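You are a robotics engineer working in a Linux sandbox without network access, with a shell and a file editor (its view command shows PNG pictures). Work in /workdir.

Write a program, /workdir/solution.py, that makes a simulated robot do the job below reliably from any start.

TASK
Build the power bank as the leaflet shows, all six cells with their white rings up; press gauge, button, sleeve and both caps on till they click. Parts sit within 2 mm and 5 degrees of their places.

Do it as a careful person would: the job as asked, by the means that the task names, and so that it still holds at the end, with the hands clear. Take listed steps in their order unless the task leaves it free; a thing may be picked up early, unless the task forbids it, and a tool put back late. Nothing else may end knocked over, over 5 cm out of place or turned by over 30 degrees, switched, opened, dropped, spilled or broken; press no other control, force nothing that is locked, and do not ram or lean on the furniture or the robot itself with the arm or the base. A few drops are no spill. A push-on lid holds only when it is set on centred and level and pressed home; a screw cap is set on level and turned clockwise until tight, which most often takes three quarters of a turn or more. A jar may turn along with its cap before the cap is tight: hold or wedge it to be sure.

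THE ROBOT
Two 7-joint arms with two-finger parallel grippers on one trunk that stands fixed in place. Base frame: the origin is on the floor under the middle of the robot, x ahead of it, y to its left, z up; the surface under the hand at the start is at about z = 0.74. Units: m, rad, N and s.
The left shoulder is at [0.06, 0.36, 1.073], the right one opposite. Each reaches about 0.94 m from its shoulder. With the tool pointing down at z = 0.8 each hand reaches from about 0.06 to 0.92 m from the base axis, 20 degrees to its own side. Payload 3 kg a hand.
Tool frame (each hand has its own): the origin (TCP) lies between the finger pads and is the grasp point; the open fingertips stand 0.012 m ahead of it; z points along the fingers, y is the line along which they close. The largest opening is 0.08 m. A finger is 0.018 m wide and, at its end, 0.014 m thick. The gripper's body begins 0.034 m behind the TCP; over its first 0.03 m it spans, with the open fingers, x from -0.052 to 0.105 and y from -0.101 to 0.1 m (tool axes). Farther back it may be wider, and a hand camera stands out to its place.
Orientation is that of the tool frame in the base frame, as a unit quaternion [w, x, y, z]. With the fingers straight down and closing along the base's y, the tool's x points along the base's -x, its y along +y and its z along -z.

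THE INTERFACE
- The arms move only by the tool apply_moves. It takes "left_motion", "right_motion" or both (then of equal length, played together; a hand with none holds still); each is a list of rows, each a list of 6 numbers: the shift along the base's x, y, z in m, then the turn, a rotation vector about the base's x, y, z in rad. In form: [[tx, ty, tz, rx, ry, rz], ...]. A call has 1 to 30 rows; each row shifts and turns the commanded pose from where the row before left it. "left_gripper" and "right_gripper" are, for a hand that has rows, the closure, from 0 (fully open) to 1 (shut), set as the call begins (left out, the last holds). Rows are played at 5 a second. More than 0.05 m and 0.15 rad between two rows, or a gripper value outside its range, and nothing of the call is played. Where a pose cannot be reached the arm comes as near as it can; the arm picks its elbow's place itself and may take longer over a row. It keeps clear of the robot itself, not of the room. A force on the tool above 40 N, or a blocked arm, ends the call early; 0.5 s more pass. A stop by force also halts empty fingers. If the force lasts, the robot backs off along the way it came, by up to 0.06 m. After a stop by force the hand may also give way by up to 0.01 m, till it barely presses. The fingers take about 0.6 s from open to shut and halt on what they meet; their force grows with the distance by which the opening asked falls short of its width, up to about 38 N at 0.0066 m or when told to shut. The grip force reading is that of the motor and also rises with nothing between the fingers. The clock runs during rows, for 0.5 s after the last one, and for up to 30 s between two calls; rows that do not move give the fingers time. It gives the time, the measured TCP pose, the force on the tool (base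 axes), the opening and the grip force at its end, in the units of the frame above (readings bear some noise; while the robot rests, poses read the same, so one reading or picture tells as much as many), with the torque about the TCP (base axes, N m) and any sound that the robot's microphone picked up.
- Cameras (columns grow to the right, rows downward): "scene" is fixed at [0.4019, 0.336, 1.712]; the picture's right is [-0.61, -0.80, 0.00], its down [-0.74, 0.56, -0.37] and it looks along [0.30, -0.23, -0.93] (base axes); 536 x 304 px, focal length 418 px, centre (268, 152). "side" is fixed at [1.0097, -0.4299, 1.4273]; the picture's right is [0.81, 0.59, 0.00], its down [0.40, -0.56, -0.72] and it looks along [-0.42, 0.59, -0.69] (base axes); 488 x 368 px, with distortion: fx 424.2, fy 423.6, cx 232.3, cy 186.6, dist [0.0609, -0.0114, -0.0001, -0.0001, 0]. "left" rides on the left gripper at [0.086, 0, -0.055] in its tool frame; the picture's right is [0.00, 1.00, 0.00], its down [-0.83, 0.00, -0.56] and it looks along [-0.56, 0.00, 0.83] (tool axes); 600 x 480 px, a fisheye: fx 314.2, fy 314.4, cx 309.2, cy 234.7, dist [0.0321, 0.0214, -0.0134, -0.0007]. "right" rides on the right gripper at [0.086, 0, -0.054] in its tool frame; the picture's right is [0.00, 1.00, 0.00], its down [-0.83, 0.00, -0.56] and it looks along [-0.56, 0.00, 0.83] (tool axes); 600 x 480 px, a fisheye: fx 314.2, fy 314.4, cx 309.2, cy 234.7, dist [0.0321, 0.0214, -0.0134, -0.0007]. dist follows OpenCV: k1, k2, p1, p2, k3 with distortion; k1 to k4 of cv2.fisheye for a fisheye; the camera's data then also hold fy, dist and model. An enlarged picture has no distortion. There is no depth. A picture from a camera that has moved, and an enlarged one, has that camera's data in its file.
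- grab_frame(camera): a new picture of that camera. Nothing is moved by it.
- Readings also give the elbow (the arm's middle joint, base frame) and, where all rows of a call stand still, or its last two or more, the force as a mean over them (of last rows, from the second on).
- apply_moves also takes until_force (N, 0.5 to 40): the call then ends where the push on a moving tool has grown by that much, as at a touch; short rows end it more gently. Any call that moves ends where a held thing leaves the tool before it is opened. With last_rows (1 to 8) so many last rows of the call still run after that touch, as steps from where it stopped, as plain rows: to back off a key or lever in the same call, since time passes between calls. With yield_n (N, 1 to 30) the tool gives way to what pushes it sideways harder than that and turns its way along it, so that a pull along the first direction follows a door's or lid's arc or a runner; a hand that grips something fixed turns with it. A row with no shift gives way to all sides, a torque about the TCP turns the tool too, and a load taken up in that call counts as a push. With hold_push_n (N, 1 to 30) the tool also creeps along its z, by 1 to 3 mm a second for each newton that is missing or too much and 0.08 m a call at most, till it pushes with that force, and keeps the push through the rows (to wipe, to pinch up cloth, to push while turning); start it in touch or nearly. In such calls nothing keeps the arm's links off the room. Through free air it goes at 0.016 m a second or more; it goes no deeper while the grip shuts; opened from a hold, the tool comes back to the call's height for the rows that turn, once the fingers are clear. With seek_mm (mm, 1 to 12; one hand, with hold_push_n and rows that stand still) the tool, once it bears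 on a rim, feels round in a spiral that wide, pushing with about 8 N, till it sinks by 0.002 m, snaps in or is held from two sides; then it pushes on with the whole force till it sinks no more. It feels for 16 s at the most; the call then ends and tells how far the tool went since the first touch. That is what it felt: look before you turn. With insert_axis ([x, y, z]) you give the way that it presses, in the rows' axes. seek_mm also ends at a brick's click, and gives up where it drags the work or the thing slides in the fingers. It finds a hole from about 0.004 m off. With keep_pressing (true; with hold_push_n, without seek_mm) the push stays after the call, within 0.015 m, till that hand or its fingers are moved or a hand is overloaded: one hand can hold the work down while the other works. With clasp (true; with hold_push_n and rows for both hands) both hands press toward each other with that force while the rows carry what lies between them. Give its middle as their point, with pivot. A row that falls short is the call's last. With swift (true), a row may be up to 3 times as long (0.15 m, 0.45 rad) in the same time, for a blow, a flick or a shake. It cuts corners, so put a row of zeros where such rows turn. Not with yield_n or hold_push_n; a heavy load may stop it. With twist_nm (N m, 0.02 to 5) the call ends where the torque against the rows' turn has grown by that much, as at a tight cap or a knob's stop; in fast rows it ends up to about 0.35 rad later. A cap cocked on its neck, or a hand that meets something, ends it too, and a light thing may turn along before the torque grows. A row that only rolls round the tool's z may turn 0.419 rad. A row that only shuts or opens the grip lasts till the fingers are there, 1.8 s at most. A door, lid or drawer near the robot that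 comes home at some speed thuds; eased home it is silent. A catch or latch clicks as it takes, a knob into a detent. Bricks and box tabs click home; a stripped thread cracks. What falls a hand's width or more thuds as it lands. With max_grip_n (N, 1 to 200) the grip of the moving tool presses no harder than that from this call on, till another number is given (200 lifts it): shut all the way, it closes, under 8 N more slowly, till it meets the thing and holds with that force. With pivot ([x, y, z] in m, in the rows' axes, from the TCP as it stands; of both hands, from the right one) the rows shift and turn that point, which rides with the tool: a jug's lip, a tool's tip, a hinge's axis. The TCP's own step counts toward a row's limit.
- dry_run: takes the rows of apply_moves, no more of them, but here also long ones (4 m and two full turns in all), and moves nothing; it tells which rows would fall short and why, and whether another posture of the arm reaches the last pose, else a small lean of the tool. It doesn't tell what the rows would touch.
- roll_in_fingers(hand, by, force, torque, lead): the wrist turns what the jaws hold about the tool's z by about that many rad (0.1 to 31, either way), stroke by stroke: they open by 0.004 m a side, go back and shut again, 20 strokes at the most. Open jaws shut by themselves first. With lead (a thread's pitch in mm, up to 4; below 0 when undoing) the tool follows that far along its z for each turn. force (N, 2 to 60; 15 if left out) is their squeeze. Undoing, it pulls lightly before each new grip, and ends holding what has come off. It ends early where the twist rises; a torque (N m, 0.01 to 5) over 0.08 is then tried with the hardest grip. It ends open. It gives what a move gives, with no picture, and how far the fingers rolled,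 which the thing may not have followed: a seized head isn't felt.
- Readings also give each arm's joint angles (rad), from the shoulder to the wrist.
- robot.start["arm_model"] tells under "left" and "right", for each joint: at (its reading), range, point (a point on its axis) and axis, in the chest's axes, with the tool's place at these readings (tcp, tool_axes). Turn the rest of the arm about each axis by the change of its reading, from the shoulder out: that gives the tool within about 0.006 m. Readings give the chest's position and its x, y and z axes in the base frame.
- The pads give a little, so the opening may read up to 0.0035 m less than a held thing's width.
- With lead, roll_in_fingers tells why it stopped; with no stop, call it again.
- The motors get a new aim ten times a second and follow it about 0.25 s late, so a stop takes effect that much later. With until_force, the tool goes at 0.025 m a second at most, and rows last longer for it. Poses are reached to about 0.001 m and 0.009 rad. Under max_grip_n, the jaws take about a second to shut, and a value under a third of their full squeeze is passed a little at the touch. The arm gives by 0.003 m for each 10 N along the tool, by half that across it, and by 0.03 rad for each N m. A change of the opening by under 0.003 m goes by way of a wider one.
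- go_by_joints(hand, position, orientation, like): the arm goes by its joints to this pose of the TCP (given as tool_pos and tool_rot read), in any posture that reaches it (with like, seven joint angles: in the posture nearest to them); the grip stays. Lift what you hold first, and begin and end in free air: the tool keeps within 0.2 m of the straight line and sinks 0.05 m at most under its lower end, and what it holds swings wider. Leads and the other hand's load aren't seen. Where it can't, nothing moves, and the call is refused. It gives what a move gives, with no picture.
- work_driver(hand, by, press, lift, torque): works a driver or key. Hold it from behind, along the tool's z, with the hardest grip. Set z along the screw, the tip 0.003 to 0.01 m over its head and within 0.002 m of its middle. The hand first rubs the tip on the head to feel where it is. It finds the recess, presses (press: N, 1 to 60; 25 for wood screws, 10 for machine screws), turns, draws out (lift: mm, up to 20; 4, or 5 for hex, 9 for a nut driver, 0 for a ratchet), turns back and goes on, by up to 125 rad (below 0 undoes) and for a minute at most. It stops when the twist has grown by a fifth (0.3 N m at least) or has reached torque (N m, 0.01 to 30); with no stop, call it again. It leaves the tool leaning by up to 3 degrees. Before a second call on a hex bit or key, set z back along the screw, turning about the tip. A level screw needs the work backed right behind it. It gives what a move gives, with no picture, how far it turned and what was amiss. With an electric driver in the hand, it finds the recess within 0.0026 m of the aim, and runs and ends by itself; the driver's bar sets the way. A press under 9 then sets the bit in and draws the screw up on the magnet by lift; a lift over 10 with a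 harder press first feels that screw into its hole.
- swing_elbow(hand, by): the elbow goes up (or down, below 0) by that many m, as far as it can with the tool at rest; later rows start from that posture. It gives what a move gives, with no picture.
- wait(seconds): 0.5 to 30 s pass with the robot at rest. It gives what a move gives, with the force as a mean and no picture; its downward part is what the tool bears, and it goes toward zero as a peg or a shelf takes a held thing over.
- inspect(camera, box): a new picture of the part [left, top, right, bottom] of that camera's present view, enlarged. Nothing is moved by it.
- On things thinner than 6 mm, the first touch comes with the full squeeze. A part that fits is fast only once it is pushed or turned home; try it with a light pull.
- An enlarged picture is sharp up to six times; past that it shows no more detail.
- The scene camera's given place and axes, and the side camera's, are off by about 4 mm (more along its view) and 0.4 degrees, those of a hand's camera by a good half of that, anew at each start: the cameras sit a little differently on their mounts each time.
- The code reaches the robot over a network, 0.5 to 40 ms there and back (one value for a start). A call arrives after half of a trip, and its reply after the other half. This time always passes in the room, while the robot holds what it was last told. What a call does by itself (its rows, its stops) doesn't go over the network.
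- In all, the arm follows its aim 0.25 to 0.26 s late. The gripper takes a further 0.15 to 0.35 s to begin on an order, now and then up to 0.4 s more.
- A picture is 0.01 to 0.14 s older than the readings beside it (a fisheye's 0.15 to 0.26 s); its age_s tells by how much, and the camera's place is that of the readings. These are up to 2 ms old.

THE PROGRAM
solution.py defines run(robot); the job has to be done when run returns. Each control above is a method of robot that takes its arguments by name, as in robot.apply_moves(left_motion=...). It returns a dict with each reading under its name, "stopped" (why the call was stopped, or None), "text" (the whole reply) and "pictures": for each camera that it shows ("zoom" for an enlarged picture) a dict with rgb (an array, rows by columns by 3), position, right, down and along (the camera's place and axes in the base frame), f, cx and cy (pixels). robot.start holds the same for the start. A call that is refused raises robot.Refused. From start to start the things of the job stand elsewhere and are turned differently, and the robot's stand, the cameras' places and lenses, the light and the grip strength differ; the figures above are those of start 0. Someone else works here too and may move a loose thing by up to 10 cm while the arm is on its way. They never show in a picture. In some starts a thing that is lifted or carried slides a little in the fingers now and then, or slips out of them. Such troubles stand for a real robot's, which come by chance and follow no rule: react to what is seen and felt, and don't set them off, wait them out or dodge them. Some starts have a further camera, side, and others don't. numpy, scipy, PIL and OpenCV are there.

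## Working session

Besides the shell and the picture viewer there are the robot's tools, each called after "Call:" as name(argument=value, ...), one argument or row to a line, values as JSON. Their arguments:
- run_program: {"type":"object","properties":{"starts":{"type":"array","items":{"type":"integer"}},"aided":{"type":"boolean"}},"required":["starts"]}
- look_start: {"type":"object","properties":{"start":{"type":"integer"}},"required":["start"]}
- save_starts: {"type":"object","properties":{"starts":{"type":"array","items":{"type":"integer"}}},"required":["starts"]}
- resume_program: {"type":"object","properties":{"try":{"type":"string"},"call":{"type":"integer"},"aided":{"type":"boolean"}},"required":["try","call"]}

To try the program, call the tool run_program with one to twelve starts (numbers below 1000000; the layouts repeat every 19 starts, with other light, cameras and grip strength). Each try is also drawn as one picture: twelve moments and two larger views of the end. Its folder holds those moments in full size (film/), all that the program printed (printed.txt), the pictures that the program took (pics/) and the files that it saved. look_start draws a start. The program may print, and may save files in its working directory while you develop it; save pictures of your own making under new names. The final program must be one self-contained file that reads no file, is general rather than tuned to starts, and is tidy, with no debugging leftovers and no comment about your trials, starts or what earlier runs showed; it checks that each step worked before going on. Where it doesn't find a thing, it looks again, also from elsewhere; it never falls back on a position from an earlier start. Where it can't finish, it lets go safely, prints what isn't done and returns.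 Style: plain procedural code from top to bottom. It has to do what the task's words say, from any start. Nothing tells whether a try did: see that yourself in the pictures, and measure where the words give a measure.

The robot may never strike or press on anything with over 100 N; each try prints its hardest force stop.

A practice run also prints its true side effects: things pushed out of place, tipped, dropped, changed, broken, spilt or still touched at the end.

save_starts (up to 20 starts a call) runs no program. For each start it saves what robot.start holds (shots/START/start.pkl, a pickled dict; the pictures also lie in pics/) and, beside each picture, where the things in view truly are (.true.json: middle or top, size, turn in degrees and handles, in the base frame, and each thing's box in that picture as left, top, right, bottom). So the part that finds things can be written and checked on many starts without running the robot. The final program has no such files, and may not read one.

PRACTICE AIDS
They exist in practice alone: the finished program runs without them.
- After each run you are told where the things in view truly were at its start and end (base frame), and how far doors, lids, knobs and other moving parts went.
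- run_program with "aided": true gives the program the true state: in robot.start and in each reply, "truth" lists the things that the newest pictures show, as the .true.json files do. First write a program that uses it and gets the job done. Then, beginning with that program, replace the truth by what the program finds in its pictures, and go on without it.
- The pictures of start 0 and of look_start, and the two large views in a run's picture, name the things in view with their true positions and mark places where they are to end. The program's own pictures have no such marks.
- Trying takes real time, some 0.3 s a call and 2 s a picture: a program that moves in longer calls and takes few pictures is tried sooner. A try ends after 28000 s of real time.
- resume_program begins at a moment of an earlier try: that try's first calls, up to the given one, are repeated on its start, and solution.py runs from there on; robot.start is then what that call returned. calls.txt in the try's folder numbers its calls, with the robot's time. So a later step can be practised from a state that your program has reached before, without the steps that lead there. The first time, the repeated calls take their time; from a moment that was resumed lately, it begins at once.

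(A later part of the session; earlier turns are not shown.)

```bash
cd /workdir; cat src/p7_act.py src/p8_run.py
```

```text
# ---------------------------------------------------------------- moving things

def things_at_rest():
    return without(STATE["things"], STATE["held"] and STATE["held"]["thing"])


def carried_points(hand, opening):
    """Points on the gripper and on what it holds, each with the room that it needs on the way."""
    gap, held = float(reading(hand, "finger_gap")), STATE["held"]
    points = gripper_points(min(gap, opening or gap), abs(gap - (opening or gap)) / 2)[:, :3]
    if held:
        points = np.vstack([points, out_of(held["grip"], held["thing"]["shape"]["cloud"])])
    return np.c_[points, np.full(len(points), 14 * MM)]


def travel(hand, goal, opening=None):
    """Goes up, across and down to a pose, no higher than is needed to pass over everything."""
    start, routes = STATE["aim"][hand], []
    heights, points = widened(ground(things_at_rest()), 13 * MM), carried_points(hand, opening)
    straight = between(hand, start, goal, 0.025)
    for back, aside in ((0, 0), (-0.06, 0), (-0.14, 0), (0.06, 0), (-0.03, 0.08), (-0.03, -0.08)):
        bulge = np.minimum(3 * np.sin(np.pi * np.arange(len(straight) + 1) / len(straight)), 1)
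        frames = np.array([shifted(frame, part * np.array([back, aside, 0])) for frame, part in zip([start] + straight, bulge)])
        level = np.max(frames[:, 2, 3] - headroom(heights, frames, points))
        frames[:, 2, 3] = np.maximum(frames[:, 2, 3], level)
        cost = frames[:, 2, 3].mean() + 0.03 * bool(back) + np.mean(~arm_shape(hand, frames)[2])
        routes.append((cost + (len(straight) < 8 and back != 0), frames))
    frames = list(min(routes, key=lambda route: route[0])[1])
    legs = [frames[:1]] if frames[0][2, 3] > start[2, 3] + MM else []
    if legs and opening is not None:
        move(hand, legs)
        legs = []
    legs.append(frames[1:])
    move(hand, legs + ([[goal]] if frames[-1][2, 3] > goal[2, 3] + 0.1 * MM else []), 0.045, opening)


def use(hand):
    """Sends the other arm out of the way."""
    if not is_at(other(hand), HOME[other(hand)], 0.02, 0.2):
        travel(other(hand), HOME[other(hand)])
    STATE["hand"] = hand


def viewpoint(hand, thing, rotations, slants):
    """The first tool pose in reach from which the camera sees the thing at one of these slants, or None."""
    heights, points = widened(ground(things_at_rest()), 13 * MM), carried_points(hand, None)
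    for rotation in rotations:
        for slant in slants:
            eye = middle(thing) + (0.135 + 1.2 * thing["shape"]["radius"]) * rotation @ [np.sin(slant), 0, -np.cos(slant)]
            frame = pose(eye - rotation @ STATE["mount"][hand][:3, 3], rotation)
            rise = max(0.0, -headroom(heights, frame[None], points)[0])
            if rise < 0.1 and arm_shape(hand, shifted(frame, rise * UP))[2]:
                return shifted(frame, rise * UP)
    return None


def go_over(hand, thing, frame, opening=None):
    """Goes where the camera looks down on the thing, with the tool turned as in that pose."""
    goal = viewpoint(hand, thing, [frame[:3, :3]], (0.2, 0.3, 0.4, 0.5, 0.1))
    travel(hand, shifted(frame, 0.07 * UP) if goal is None else goal, opening)


def grip_frame(plan):
    return plan["thing"]["pose"] @ plan["spin"] @ plan["grip"]["tool"]


def examine(plan):
    """Looks closely at the thing of a plan and corrects its pose."""
    hand, thing, things = plan["hand"], plan["thing"], STATE["things"]
    go_over(hand, thing, grip_frame(plan), opening_for(plan["grip"]["width"], plan["margin"]))
    views, before = [look(hand, [thing], 14 * MM)], middle(thing)
    score = locate(thing, views, (7, 4, 2, 1), things, NEAR)
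    if not thing["flat"] or tilt_of(thing["pose"]) > 0.1 or score < 0.5 or thing["name"] == "dust cap":
        lean, yaw = tool_angles(hand, tool(hand))
        aside = viewpoint(hand, thing, [turn(lean) @ yawed(yaw + twist) @ DOWN for twist in (1.3, -1.3, 0.7, -0.7)], (0.55, 0.7))
        if aside is not None:
            travel(hand, aside)
            views.append(look(hand, [thing], 14 * MM))
        score = locate(thing, views, (7, 4, 2, 1), things)
    if thing["shape"]["radius"] < 0.02 and (score < 0.6 or not thing["flat"]):
        place = np.r_[middle(thing)[:2], 0]
        floor = heights_at(ground([each for each in things if "tray" in each["name"]]), place)
        choose_pose(thing, [shifted(resting(thing["name"], yawed(yaw) @ turn(np.radians([*rest, 0])), floor)["pose"], place)
                            for rest in KINDS[thing["name"]][3] for yaw in np.arange(12) * np.pi / 6], views, (5, 2.5, 1), things)
        score = locate(thing, views, (2, 1), things)
    tell_sides(thing, views, (2, 1), things)
    if score < 0.3:
        STATE["unsure"] = True
        STATE["mistakes"].append((thing["name"], before))
        raise Trouble(f"the {thing['name']} is not where it was")
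    thing["views"] = views


def approach_way(frame):
    """The most upright direction along which open fingers leave a grip."""
    return unit(UP - frame[:3, 1] * frame[2, 1])


def take(plan):
    """Grips the thing of a plan and lifts it a little."""
    hand, thing, width = plan["hand"], plan["thing"], plan["grip"]["width"]
    frame = grip_frame(plan)
    hover = max(cloud(thing)[:, 2].max() - frame[2, 3] + 22 * MM, 10 * MM)
    travel(hand, shifted(frame, hover * approach_way(frame)), opening_for(width, plan["margin"]))
    views, close = thing.pop("views"), look(hand, [thing])
    locate(thing, views + [close], (3, 1.5, 0.8), STATE["things"], NEAR)
    if refine([thing], [close], (1.5, 0.8), STATE["things"], STEADY) < 0.25:
        STATE["unsure"] = True
        raise Trouble(f"the {thing['name']} has moved")
    frame = grip_frame(plan)
    thin = thing["name"] in ("green", "yellow") or headroom(ground(without(STATE["things"], thing)), frame[None],
                                                            gripper_points(width, 0))[0] < 0.8 * MM
    move(hand, [[shifted(frame, hover * approach_way(frame))], [shifted(frame, MM * UP)]], 5 * MM, until_force=6)
    settle(hand, frame, 0.7 * MM, (0.3 if thin else 0.6) * MM)
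    send(hand, [STILL] * 5, opening=0)
    if not -4.5 * MM < reading(hand, "finger_gap") - width < 2 * MM or reading(hand, "finger_gap") < MM:
        send(hand, [STILL] * 4, opening=opening_for(width, plan["margin"]))
        STATE["unsure"] = True
        raise Trouble(f"the fingers missed the {thing['name']}")
    off = inverse(tool(hand)) @ frame
    grip = pose(off[:3, 3] * [1, 0, 1], turn(rotvec(off[:3, :3]) * [0, 1, 0])) @ inverse(plan["grip"]["tool"])
    STATE["held"] = {"hand": hand, "thing": thing, "grip": grip, "width": width, "margin": plan["margin"]}
    move(hand, [[shifted(STATE["aim"][hand], 12 * MM * UP)]], 6 * MM)


def check_grip(view, radii):
    """Finds how the held thing sits in the fingers: as it did, unless the view clearly shows that it has slid."""
    held, frame = STATE["held"], view["tool"]
    kept, slid = [dict(held["thing"], pose=frame @ held["grip"]) for _ in range(2)]
    others = things_at_rest()
    kept_score = refine([kept], [view], radii, others, IN_GRIP, frame[:3, :3])
    slid_score = refine([slid], [view], (7, 4, *radii), others, SLID, frame[:3, :3], tries=150)
    held["thing"]["pose"] = (kept if kept_score > 0.8 * slid_score else slid)["pose"]
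    held["grip"] = inverse(frame) @ held["thing"]["pose"]


def let_go(hand, margin):
    """Opens the fingers by that margin and draws them back."""
    held, STATE["held"] = STATE["held"], None
    send(hand, [STILL] * 5, opening=opening_for(held["width"], margin))
    frame = tool(hand)
    rise = max(cloud(held["thing"])[:, 2].max() - frame[2, 3] + 22 * MM, 10 * MM)
    move(hand, [[shifted(frame, rise * approach_way(frame))]], 0.01)


def set_down(goal, margin):
    """Sets the held thing down in that pose on the table."""
    held = STATE["held"]
    hand, thing = held["hand"], held["thing"]
    travel(hand, shifted(goal @ inverse(held["grip"]), 0.02 * UP))
    check_grip(look(hand, [thing], 10 * MM), (2, 1, 0.5))
    frame = goal @ inverse(held["grip"])
    move(hand, [[shifted(frame, 0.02 * UP)], [shifted(frame, 4 * MM * UP)]], 4 * MM, until_force=4)
    lower(hand, 7 * MM, 2.5)
    if tool(hand)[2, 3] > frame[2, 3] + 2.5 * MM:
        STATE["mistakes"].append(("place", goal[:3, 3]))
        raise Trouble(f"something is in the way of the {thing['name']}")
    thing["pose"] = shifted(goal, (tool(hand) - frame)[:3, 3] * [1, 1, 0])
    let_go(hand, margin)


# ---------------------------------------------------------------- putting parts together

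def fit_stack(names, views, radii, slack):
    """Fits the named members of the stack to the views; the others move along."""
    group = [thing for thing in STATE["stack"] if names is None or thing["name"] in names]
    before = group[0]["pose"]
    score = refine(group, views, radii, STATE["things"], slack, tries=80)
    for thing in without(STATE["stack"], *group):
        thing["pose"] = group[0]["pose"] @ inverse(before) @ thing["pose"]
    return score


def aim(step, plan):
    """Brings the held part close over its seat, looks at both, and gives the tool's pose with the part seated."""
    hand, thing, held, base = plan["hand"], plan["thing"], STATE["held"], member(step["base"])
    go_over(hand, base, base["pose"] @ plan["seat"] @ inverse(held["grip"]))
    check_grip(look(hand, [thing], 10 * MM), (2, 1, 0.5, 0.3))
    slid = held["grip"] @ plan["grip"]["tool"]
    if norm(slid[:3, 3]) > step["leeway"] or norm(rotvec(slid[:3, :3])) > 0.2:
        raise Trouble(f"the {thing['name']} has slid in the fingers")
    if fit_stack(None, [look(hand, STATE["stack"], 10 * MM)], (7, 4, 2, 1), LEVEL) < 0.3:
        STATE["unsure"] = True
        raise Trouble("the power bank is not where it was")
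    seated = base["pose"] @ plan["seat"] @ inverse(held["grip"])
    travel(hand, shifted(seated, (step["clear"] + 7 * MM) * UP))
    for height in sorted({step["clear"], step["mouth"]}, reverse=True):
        move(hand, [[shifted(seated, (height + 7 * MM) * UP)]], 5 * MM, until_force=5)
        view = look(hand, [thing, *[each for each in STATE["stack"] if each["name"] in step["guides"]]])
        check_grip(view, (1.5, 0.7, 0.3))
        fit_stack(step["guides"], [view], (2, 1.2, 0.7, 0.3), STEADY)
        seated = base["pose"] @ plan["seat"] @ inverse(held["grip"])
    return seated


def feel_in(step, hand, seated):
    """Touches down at one likely spot after another till the part sinks into its seat."""
    spots, snaps = grid(np.arange(-30, 31), np.arange(-30, 31)) * 0.1 * MM, STATE["snaps"]
    belief = np.exp(-0.5 * (norm(spots) / (0.6 * MM)) ** 2) + 0.01 * np.exp(-norm(spots) / MM)
    for _ in range(22):
        spot = spots[np.argmax(cv2.GaussianBlur(belief.reshape(61, 61), (0, 0), 4))]
        start, top = STATE["aim"][hand], shifted(seated, [*spot, step["mouth"] + 2 * MM])
        send(hand, rows_through(start, [shifted(start, max(top[2, 3] - start[2, 3], 0) * UP), top, top]))
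        for force, entered in ((4, np.inf), (10, step["mouth"] - 0.8 * MM), (16, min(step["mouth"] - 0.8 * MM, 2.5 * MM))):
            left = tool(hand)[2, 3] - seated[2, 3]
            if left < entered:
                lower(hand, left + (0.3 * force + 0.5) * MM, force)
                left = tool(hand)[2, 3] - seated[2, 3]
                if STATE["snaps"] > snaps or (left < step["rest"] + 0.8 * MM and not step["clicks"]):
                    return
        if left < min(step["rest"] + 1.3 * MM, step["mouth"] - 0.8 * MM):
            return
        belief *= 1 - 0.8 * np.exp(-0.5 * (norm(spots - (tool(hand) - seated)[:2, 3]) / (0.35 * MM)) ** 2)
    move(hand, [[shifted(seated, (step["clear"] + 7 * MM) * UP)]], 5 * MM)
    raise Trouble(f"the {step['name']} doesn't go in")


def over_part(hand, goal, tips, yaws):
    """The tool pose nearest to the present one with the fingertips at that height (mm) over a part's seat."""
    frames = [goal @ upright_grip(0, 0, tips, yaw, 0)["tool"] for yaw in yaws]
    return max(frames, key=lambda frame: frame[:3, 0] @ tool(hand)[:3, 0] + 3 * arm_shape(hand, frame)[2])


def press_home(hand, thing, goal, snaps):
    """Presses on a part with the fingertips till it clicks."""
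    frame = over_part(hand, goal, thing["shape"]["height"] / MM, (90, 270))
    travel(hand, shifted(frame, 0.015 * UP), 0.035 if thing["shape"]["radius"] > 0.02 else 0.0)
    lower(hand, 0.018, 5, 1.5 * MM)
    for force in (10, 10, 10):
        if STATE["snaps"] == snaps and tool(hand)[2, 3] < frame[2, 3] + 7 * MM:
            lower(hand, tool(hand)[2, 3] - frame[2, 3] + 8 * MM, force + max(reading(hand, "contact_force")[2], 0) / 2)
    move(hand, [[shifted(frame, 0.02 * UP)]], 0.01)


def square_up(hand, thing, goal, height):
    """Closes the fingers, just over the foot's rim, on a board that has caught on it, one way and then the other."""
    for yaws, half in zip(((90, 270), (0, 180)), thing["shape"]["half"]):
        frame = over_part(hand, goal, height / MM + 0.4, yaws)
        travel(hand, shifted(frame, 0.012 * UP), 2 * half + 10 * MM)
        move(hand, [[shifted(frame, MM * UP)]], 4 * MM, until_force=4)
        settle(hand, frame, 0.25 * MM, 0.25 * MM)
        send(hand, [STILL] * 5, opening=2 * half - 1.5 * MM)
        send(hand, [STILL] * 5, opening=2 * half + 10 * MM)
        move(hand, [[shifted(frame, 0.015 * UP)]], 0.01)


def sits_right(step, plan):
    """Looks at a part from two places and tells whether it sits in its seat."""
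    hand, thing, base = plan["hand"], plan["thing"], member(step["base"])
    views = [look(hand, [thing, base])]
    go_over(hand, thing, tool(hand), None if reading(hand, "finger_gap") > 5 * MM else 0.04)
    views.append(look(hand, [thing, base]))
    thing["pose"] = base["pose"] @ plan["seat"]
    STATE["stack"].append(thing)
    fit_stack(None, views, (3, 1.5, 0.8), (1.5 * MM, 1.5 * MM, *LEVEL[2:5], 0.03))
    STATE["stack"].pop()
    goal, free = thing["pose"], dict(thing)
    seated_score = refine([thing], views, (1.5, 0.8, 0.6), STATE["things"], STEADY)
    free_score = refine([free], views, (7, 4, 1.5, 0.8, 0.6), without(STATE["things"], thing), ASKEW, tries=150)
    rise = np.max(corners(free)[:, 2] - corners(thing)[:, 2])
    if seated_score > 0.2 and (seated_score > 0.8 * free_score or (rise < 1.8 * MM and norm(middle(free) - middle(thing)) < 2 * MM)):
        return True
    thing["pose"] = free["pose"] if free_score > 0.2 else goal
    return False


def insert(step, plan):
    """Puts the held part into its seat, presses it home if it has to click, and checks it."""
    hand, thing, snaps = plan["hand"], plan["thing"], STATE["snaps"]
    seated = aim(step, plan)
    if step["rest"] < step["mouth"]:
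        feel_in(step, hand, seated)
    else:
        seated[2, 3] = corners(member(step["base"]))[:, 2].max() + 12.6 * MM
        move(hand, [[shifted(seated, MM * UP)]], 3 * MM, until_force=4)
        settle(hand, seated, 0.25 * MM, 0.45 * MM)
    let_go(hand, TIGHT)
    for attempt in range(4):
        goal = member(step["base"])["pose"] @ plan["seat"]
        if step["clicks"] and STATE["snaps"] == snaps:
            press_home(hand, thing, goal, snaps)
        elif attempt and step["rest"] >= step["mouth"]:
            square_up(hand, thing, goal, step["mouth"])
        elif attempt and not step["clicks"]:
            press_home(hand, thing, goal, snaps - 1)
        right = sits_right(step, plan)
        if STATE["snaps"] > snaps if step["clicks"] else right:
            thing["pose"] = thing["pose"] if right else member(step["base"])["pose"] @ plan["seat"]
            STATE["stack"].append(thing)
            return
    raise Trouble(f"the {thing['name']} doesn't sit right")


# ---------------------------------------------------------------- the job

def new_step(name, base, place, mouth, grips, turns=(0, 180), rest=0.0, clear=0.0, leeway=3.0, guides=None, clicks=False):
    """A step of the leaflet; lengths in mm.

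    The part goes to that place of its base. Mouth, rest and clear are heights over this seat: where it begins to go in,
    where the fingers have to let it go, and where it is clear of the stack. It may slide in the fingers by the leeway.
    """
    seats = np.array([pose(np.array(place) * MM, yawed(np.radians(yaw))) for yaw in turns])
    return {"name": name, "base": base, "seats": seats, "mouth": mouth * MM, "rest": rest * MM, "clear": max(clear, mouth) * MM,
            "leeway": leeway * MM, "grips": [upright_grip(*grip) for grip in grips], "guides": guides or [base], "clicks": clicks}


def edge_grips(width, length, *heights):
    return [(0, 0, tips, yaw, size, 0.5 * number + (yaw == 0))
            for number, tips in enumerate(heights) for yaw, size in ((90, width), (0, length))]


def leaflet_steps():
    """The cells go in in an order, and with the fingers turned and set off, so that these pass the cells already there."""
    cells = [(-10.5, 0, 180, 0), (10.5, 0, 0, 2), (-10.5, 21, 90, 2), (-10.5, -21, -90, 2), (10.5, 21, 45, 5), (10.5, -21, -45, 5)]
    return [
        {"name": "foot"},
        new_step("green", "foot", (0, 0, 3), 7, edge_grips(44, 65, -0.3, 0.5), rest=7.5, leeway=2),
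        new_step("grey", "foot", (0, 0, 4.9), 5.1, edge_grips(44, 65, 6.5), leeway=2),
        *[new_step("cell", "grey", (x, y, 1.6), 10, [(offset, 0, 49, 0, 18.3)], turns=[outward], leeway=2.5)
          for x, y, outward, offset in cells],
        new_step("red", "grey", (0, 0, 58.6), 8, edge_grips(44, 65, 1.8, 5.8), guides=["cell", "grey"], leeway=5),
        new_step("yellow", "red", (0, 0, 9.6), 5.6, edge_grips(43, 64, -0.8, 0.4), rest=0.8, leeway=2),
        new_step("blue", "red", (0, 0, 10.7), 4.5, [(0, 23, 5.5, 90, 15.4), (0, 23, 5.5, 0, 8, 1), (0, 0, 0.4, 90, 43, 2)],
                 guides=["red", "yellow"]),
        new_step("gauge", "blue", (0, 0, 1.6), 2, [(0, 0, 3.5, 90, 26), (0, 0, 5.8, 90, 26, 0.7)], leeway=2, clicks=True),
        new_step("button", "blue", (*SWITCH_PLACE, 4.8), 2.7, [(0, 0, 2.5, 0, 10), (0, 0, 5.8, 0, 10, 0.7)],
                 turns=(90, 270), leeway=2, clicks=True),
        new_step("sleeve", "foot", (0, 0, 4), 6, edge_grips(52.3, 73.3, 66), clear=87, leeway=8, clicks=True),
        new_step("top cap", "sleeve", (0, 0, 76), 10.5, edge_grips(52.2, 73.2, 4), rest=1, leeway=2, clicks=True),
        new_step("dust cap", "blue", (*PORT_PLACE, 6.2), 6.5, [(0, 0, 10.5, 90, 12), (0, 0, 10.5, 0, 4, 1)],
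                 guides=["blue", "top cap"], clicks=True),
    ]


def do_step(step):
    """Moves things till the step's part is in its place."""
    for _ in range(16):
        plan = next_transfer(step)
        thing = plan["thing"]
        use(plan["hand"])
        STATE["tried_grip"] = grip_frame(plan)
        if not any(view["hand"] == plan["hand"] for view in thing.get("views", [])):
            examine(plan)
            continue
        take(plan)
        if "seat" in plan:
            insert(step, plan)
            return
        set_down(plan["goal"], plan["put_margin"])
        if thing["name"] == step["name"] == "foot" and tilt_of(plan["goal"]) < 0.1:
            examine(dict(plan, spin=np.eye(4)))
            if thing["flat"] and tilt_of(thing["pose"]) < 0.1:
                STATE["stack"].append(thing)
                return
    raise Trouble(f"the {step['name']} doesn't come nearer to its place")


def free_hand():
    """Sets down whatever is held, on a free place."""
    held = STATE["held"]
    hand, thing = held["hand"], held["thing"]
    move(hand, [[shifted(tool(hand), 0.015 * UP)]], 5 * MM)
    axis = np.argmax(np.abs(thing["pose"][2, :3]))
    goals, costs = free_places(thing, np.eye(3)[axis] * np.sign(thing["pose"][2, axis]), STATE["things"], [])
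    maps = obstacles(things_at_rest())
    maps[TIGHT] = np.where(maps[TIGHT] < TABLE_Z + 6 * MM, maps[TIGHT] - 3 * MM, maps[TIGHT])
    costs = costs + pose_costs(hand, goals @ inverse(held["grip"]), held["width"], maps)[0]
    set_down(goals[np.argmin(costs)], TIGHT)


def go_home(hand):
    """Takes an arm straight up and back to its waiting place."""
    if is_at(hand, HOME[hand], 0.02, 0.2):
        return
    try:
        move(hand, [[shifted(tool(hand), 0.04 * approach_way(tool(hand)))]], 0.01)
        travel(hand, HOME[hand])
    except Trouble:
        STATE["reply"] = STATE["robot"].go_by_joints(hand=hand, position=HOME[hand][:3, 3].tolist(), orientation=[0, 0, 1, 0])
        STATE["aim"][hand] = tool(hand)


def clear_hands():
    """Leaves both hands empty and away from the table."""
    for _ in range(3):
        try:
            if STATE["held"]:
                free_hand()
        except Trouble as trouble:
            print(f"While setting a part down: {trouble}.")
    if STATE["held"]:
        hand = STATE["held"]["hand"]
        lower(hand, tool(hand)[2, 3] - TABLE_Z, 3, 4 * MM)
        let_go(hand, TIGHT)
        STATE["unsure"] = True
    for hand in HANDS:
        go_home(hand)


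def build(steps):
    """Does the steps in their order, each again after a setback, and gives those that are left."""
    setbacks = 0
    while steps and setbacks < 6:
        try:
            if STATE["unsure"] or setbacks > 1:
                survey()
            do_step(steps[0])
            print(f"The {steps.pop(0)['name']} is in place.")
            setbacks = 0
        except (Trouble, STATE["robot"].Refused) as trouble:
            print(f"Trouble with the {steps[0]['name']}: {trouble}.")
            setbacks += 1
            STATE["failures"].append(STATE.pop("tried_grip", np.eye(4)))
            clear_hands()
    return steps


def run(robot):
    begin(robot)
    for hand in HANDS:
        move(hand, [[HOME[hand]]], opening=0.08)
        calibrate(hand)
    steps = build(leaflet_steps())
    clear_hands()
    print("Not done: " + ", ".join(step["name"] for step in steps) + "." if steps else "The power bank is built.")
```

```bash
cd /workdir; cat src/p4_fit.py
```

```text
# ---------------------------------------------------------------- fitting shapes to pictures

RAY_STEPS = 0.5 - 0.5 * np.cos(np.pi * (np.arange(72) + 0.7) / 72.4)
EDGE_BINS = np.arange(-9, 10)
EDGE_KERNEL = np.exp(-0.5 * ((EDGE_BINS[2:-2, None] - np.arange(-40, 41) / 4) / 1.1) ** 2).astype(np.float32)
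EDGE_MIX = np.array([[1 / 3, 1 / 3, 1 / 3], [1.2, -1.2, 0], [0.7, 0.7, -1.4]], np.float32).T

# How far a pose may be off before a fit: along x, y and z, then about them. The last two are in the tool's axes.
LOOSE = (10 * MM, 10 * MM, 5 * MM, 0.2, 0.2, 0.3)
NEAR = (4 * MM, 4 * MM, 1 * MM, 0.05, 0.05, 0.1)
LEVEL = (10 * MM, 10 * MM, 0.02 * MM, 0.0005, 0.0005, 0.3)
STEADY = (1 * MM, 1 * MM, 0.05 * MM, 0.001, 0.001, 0.02)
ASKEW = (2 * MM, 2 * MM, 3 * MM, 0.1, 0.1, 0.05)
IN_GRIP = (0.7 * MM, 0.4 * MM, 0.3 * MM, 0.015, 0.025, 0.02)
SLID = (4 * MM, 0.4 * MM, 4 * MM, 0.03, 0.15, 0.03)

HUES = {"table": (166, 40, 0.06), "green": (178, 16, 0.24), "purple": (-70, 24, 0.11), "red": (33, 14, 0.38),
        "yellow": (82, 12, 0.36), "blue": (-112, 17, 0.27), "orange": (62, 13, 0.33), "teal": (-150, 18, 0.22),
        "pink": (10, 15, 0.14)}
CHROMA = np.array([[1, -1, 0] / np.sqrt(2), [1, 1, -2] / np.sqrt(6)], np.float32).T


def colour_table():
    """How much each colour looks like each of COLOURS, by its two chroma values and its brightness."""
    a, b, light = grid(np.arange(-96, 97) / 64, np.arange(-96, 97) / 64, np.arange(-12, 4) / 4).T
    hue, depth = np.arctan2(b, a), np.hypot(a, b)
    plain = 1 / (1 + (depth / 0.14) ** 4)
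    looks = {"air": np.ones(len(a)), "black": plain * np.clip(-light / 0.9, 0.3, 1), "metal": 0.5 + plain / 2,
             "grey": plain * np.clip(-light / 0.3, 0.4, 1), "white": np.clip(1.7 + light, 0, 1) / (1 + (depth / 0.08) ** 4)}
    for name, (centre, width, least) in HUES.items():
        looks[name] = np.exp(-(wrapped(hue - np.radians(centre)) / np.radians(width)) ** 4) * depth ** 4 / (depth ** 4 + least ** 4)
    looks["table"] = looks["table"] * (1 - looks["green"]) * np.clip(2.2 + light, 0, 1)
    return (255 * np.array([looks[name] for name in COLOURS])).astype(np.uint8)


LOOKS = colour_table()


def colour_codes(view, colours):
    """The columns of LOOKS for colours of this view."""
    if "light" not in view:
        view["light"] = np.log(np.quantile(view["rgb"][::8, ::8, 1], 0.9) + 10)
    logs = np.log(colours) - STATE["white"].get(view["hand"], 0)
    chroma = np.clip(logs @ CHROMA * 64 + 96.5, 0, 192).astype(int)
    return (chroma[..., 0] * 193 + chroma[..., 1]) * 16 + np.clip((logs.mean(-1) - view["light"]) * 4 + 12.5, 0, 15).astype(int)


def camera_of(view):
    return view["tool"] @ STATE["mount"][view["hand"]]


def pixels_of(view, points):
    local = into(camera_of(view), points)
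    return view["centre"] + view["f"] * local[..., :2] / np.maximum(local[..., 2:], 1e-3)


def framed(view, pixels):
    return ((pixels > 3) & (pixels < np.array(view["rgb"].shape[1::-1]) - 4)).all(-1)


def sample(view, pixels, level=0):
    """The picture's colours at these pixels, a little above zero, from a copy halved that many times."""
    if "pyramid" not in view:
        view["pyramid"] = [cv2.GaussianBlur((view["rgb"].astype(np.uint16) + 10) * 128, (0, 0), 0.8)]
    while len(view["pyramid"]) <= level:
        view["pyramid"].append(cv2.pyrDown(view["pyramid"][-1]))
    where = (pixels / 2 ** level).astype(np.float32).reshape(len(pixels), -1, 2)
    found = cv2.remap(view["pyramid"][level], where, None, cv2.INTER_LINEAR, borderMode=cv2.BORDER_REPLICATE)
    return found.reshape(*pixels.shape[:-1], 3).astype(np.float32) / 128


def crossing(low, high, start, spans, reach):
    """Where lines from a start enter and leave a box, in shares of their spans."""
    near, far = (low - start) / (spans + 1e-12), (high - start) / (spans + 1e-12)
    near, far = np.minimum(near, far).T, np.maximum(near, far).T
    return np.maximum(np.maximum(near[0], near[1]), np.maximum(near[2], 0)), \
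        np.minimum(np.minimum(far[0], far[1]), np.minimum(far[2], reach))


def first_met(thing, eye, points, reach=1.0):
    """The colour that each line from the eye meets first in the thing, going that many times as far as its point."""
    start = into(thing["pose"], eye)
    spans = into(thing["pose"], points) - start
    enter, leave = crossing(*thing["shape"]["corners"][[0, -1]], start, spans, reach)
    near, met = enter < leave, np.zeros(len(points), int)
    if near.any():
        parts = enter[near, None] + (leave - enter)[near, None] * RAY_STEPS
        found = stuff(thing["shape"], np.moveaxis(start[:, None, None] + parts * spans[near].T[..., None], 0, 2))
        met[near] = found[np.arange(len(found)), np.argmax(found > 0, 1)]
    return met


def in_sight(view, points, things):
    """Which points lie within the picture, hidden neither by the things nor by the fingers."""
    seen, eye = framed(view, pixels_of(view, points)), camera_of(view)[:3, 3]
    if not seen.any():
        return seen
    centre = points[seen].mean(0)
    extent, ahead = norm(points[seen] - centre).max(), unit(centre - eye)
    for thing in things:
        offset = middle(thing) - eye
        if seen.any() and norm(offset - ahead * (offset @ ahead)) < extent + thing["shape"]["radius"]:
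            seen[seen] = first_met(thing, eye, points[seen]) == 0
    start = into(view["tool"], eye)
    spans = into(view["tool"], points) - start
    for low, high in gripper_boxes(view["gap"])[:4]:
        for side in ([1, 1, 1], [1, -1, 1]):
            enter, leave = crossing(low - 0.7 * MM, high + 0.7 * MM, start * side, spans * side, 1.0)
            seen &= enter > leave
    return seen


def finger_marks(view):
    ends = np.array(FINGER_EDGES) * MM + [0, view["gap"] / 2, 0]
    ends = np.vstack([ends, ends * [1, -1, 1]])
    marks = np.array([(start + part * (end - start), unit(end - start))
                      for start, end in ends for part in np.linspace(0.1, 0.9, 20)])
    return marks[framed(view, pixels_of(view, marks[:, 0]))]


def edge_marks_from(thing, eye):
    """The thing's edge points as seen from there, with their directions and the ways into the air, in its own frame."""
    posts = thing["shape"]["posts"]
    to_eye = into(thing["pose"], eye)[:2] - posts[:, :2]
    graze = np.arccos(np.minimum(posts[:, 3] / norm(to_eye), 1))
    angles = np.arctan2(to_eye[:, 1], to_eye[:, 0]) + posts[:, 6] * graze
    ways = np.c_[np.cos(angles), np.sin(angles), np.zeros(len(posts))]
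    upright = np.stack([posts[:, :3] + posts[:, 3:4] * ways, np.tile(UP, (len(posts), 1)), ways], 1)
    return np.vstack([thing["shape"]["rims"], upright[(ways[:, :2] * posts[:, 4:6] >= 0).all(1) & (graze > 0.3)]])


def edge_marks(thing, view, others=(), every=1):
    """The visible edge points of a thing and their directions, in its own frame."""
    if thing["name"] == "fingers":
        return finger_marks(view)
    marks = edge_marks_from(thing, camera_of(view)[:3, 3])[::every]
    lifted = out_of(thing["pose"], marks[:, 0] + 2.5 * thing["shape"]["pitch"] * marks[:, 2])
    return marks[in_sight(view, lifted, [thing] + without(others, thing)), :2]


def edge_lines(frame, marks, view):
    """For edge marks: their places in the camera's frame, their pixels and the normals of their edges there."""
    relative = inverse(camera_of(view)) @ frame
    local, along = out_of(relative, marks[:, 0]), marks[:, 1] @ relative[:3, :3].T
    flat = local[:, :2] / local[:, 2:]
    runs = unit(along[:, :2] - flat * along[:, 2:])
    return local, view["centre"] + view["f"] * flat, np.c_[-runs[:, 1], runs[:, 0]]


def edge_sides(thing, marks, view):
    """The colours that should show on the two sides of each marked edge; 0 where the thing itself doesn't show."""
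    if thing["name"] == "fingers":
        return np.zeros((2, len(marks)), int)
    local, _, normals = edge_lines(thing["pose"], marks, view)
    step = np.c_[normals, np.zeros(len(marks))] * np.maximum(0.4 * MM, 1.5 * local[:, 2:] / view["f"])
    camera = camera_of(view)
    return np.array([first_met(thing, camera[:3, 3], out_of(camera, local + side * step), 3) for side in (-1, 1)])


def side_match(codes, sides):
    """How well the colours on both sides of each place of a profile fit those that should show there."""
    match = 1.0
    for way, own, beyond in ((-1, *sides), (1, *sides[::-1])):
        foreign = (own == 0) & (beyond >= COLOURS.index("green"))
        looks = np.where(foreign[:, None], 255 - LOOKS[beyond[:, None], codes], LOOKS[own[:, None], codes]) / 255
        near, far = [looks[:, np.clip(np.arange(2, len(EDGE_BINS) - 2) + way * bins, 0, len(EDGE_BINS) - 1)] for bins in (2, 4)]
        match = match * (0.3 + 0.7 * np.maximum(near, 0.8 * far))
    return match


def edge_peaks(thing, marks, sides, view, step, centre):
    """Looks across each marked edge in steps of that length for the picture's edges.

    Gives their strengths, their places in steps, and how many steps each mark moves with a shift
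    of the thing and with a turn about that centre.
    """
    local, pixels, normals = edge_lines(thing["pose"], marks, view)
    stride = np.maximum(step * view["f"] / local[:, 2], 0.6)
    level = int(np.clip(np.log2(np.median(stride) / 0.8), 0, 4))
    profile = sample(view, pixels[:, None] + EDGE_BINS[:, None] * (normals * stride[:, None])[:, None], level)
    slope = norm((profile[:, 2:] - profile[:, :-2]) / profile.mean(1, keepdims=True) @ EDGE_MIX)
    before, at, after = slope[:, :-2], slope[:, 1:-1], slope[:, 2:]
    contrast = norm(np.log(profile[:, 3:-1] / profile[:, 1:-3]) @ EDGE_MIX)
    strengths = ((at > before) & (at >= after)) * np.clip(np.sqrt(contrast) / 0.35 - 0.4, 0, 1.6)
    strengths *= side_match(colour_codes(view, profile), sides)
    places = EDGE_BINS[2:-2] + np.clip(0.5 * (before - after) / np.minimum(before - 2 * at + after, -1e-6), -0.5, 0.5)
    camera = camera_of(view)
    gradient = np.c_[normals, -np.sum(normals * local[:, :2], 1) / local[:, 2]] @ camera[:3, :3].T
    rates = np.c_[gradient, np.cross(out_of(camera, local) - centre, gradient)]
    return strengths, places, norm(marks[:, 1:2]), rates * (view["f"] / local[:, 2] / stride)[:, None]


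def best_change(strengths, places, trust, rates, prior, expected, tries):
    """The change of pose that lays the marks on the strongest edges, sought from several beginnings."""
    support, pull = strengths @ EDGE_KERNEL, (strengths * places) @ EDGE_KERNEL
    share, firsts = trust[:, 0] * min(1, 150 / trust.sum()), np.arange(len(rates)) * 81
    weight = share[:, None] / (support + 0.5)
    support, weight, pull = [each.astype(np.float32).ravel() for each in (support, weight * support, weight * pull)]
    spread = np.linalg.cholesky(np.linalg.inv(rates.T @ rates / len(rates) + 4 * prior))
    changes = RANDOM.normal(size=(tries, 6)) * np.linspace(0, 1.6, tries)[:, None] @ spread.T
    products = (rates[:, :, None] * rates[:, None]).reshape(-1, 36)
    for _ in range(7):
        bins = np.clip(changes @ (4 * rates.T) + 40.5, 0, 80).astype(int) + firsts
        certainty = (weight.take(bins) @ products).reshape(-1, 6, 6)
        changes = np.linalg.solve(certainty + prior, (pull.take(bins) @ rates + prior @ expected)[..., None])[..., 0]
    found = support.take(bins)
    strain = np.sum((changes - expected) @ prior * (changes - expected), 1) / 2
    best = np.argmax(found @ share - strain)
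    return changes[best], float(np.minimum(found[best], 1) @ share / share.sum())


def refine(group, views, radii, others=(), slack=LOOSE, axes=np.eye(3), every=1, tries=40):
    """Fits a rigid group of things to the pictures and gives the share of its visible edges that they confirm.

    Each radius (mm) is one round of search. The slack tells how far the pose may be off, along and about the axes.
    """
    prior = np.kron(np.eye(2), axes.T) / np.array(slack)[:, None]
    moved, score, group[0]["marks"] = np.zeros(6), 0.0, 0.0
    for number, radius in enumerate(radii):
        if number % 2 == 0:
            sights = [(thing, edge_marks(thing, view, group + without(others, *group), every), view)
                      for thing in group for view in views]
            sights = [(thing, marks, edge_sides(thing, marks, view), view)
                      for thing, marks, view in sights if len(marks) * every >= 12]
        if not sights:
            return 0.0
        centre = middle(group[0])
        peaks = [np.vstack(each) for each in zip(*[edge_peaks(*sight, radius * MM / 6, centre) for sight in sights])]
        change, score = best_change(*peaks, prior.T @ prior, -moved, tries)
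        rotation = turn(change[3:])
        for thing in group:
            thing["pose"] = pose(centre + change[:3] - rotation @ centre, rotation) @ thing["pose"]
        group[0]["marks"] = peaks[2].sum()
        moved += change
    return score


def fit_mount(hand, views):
    """Corrects the camera's mount by where it sees the open fingers."""
    fingers = {"name": "fingers", "pose": np.eye(4), "shape": {"middle": np.zeros(3)}}
    views = [dict(view, tool=np.eye(4), gap=0.08) for view in views]
    score = refine([fingers], views, (7, 5, 3, 1.5, 0.7, 0.4), slack=[2.5 * MM] * 3 + [0.003] * 3, tries=150)
    STATE["mount"][hand] = inverse(fingers["pose"]) @ STATE["mount"][hand]
    return score


def calibrate(hand):
    return fit_mount(hand, [shoot(hand, out_of(tool(hand), grid([-12, 12], [34 * side, 58 * side], [-9, 14]) * MM))
                            for side in (-1, 1)])
```

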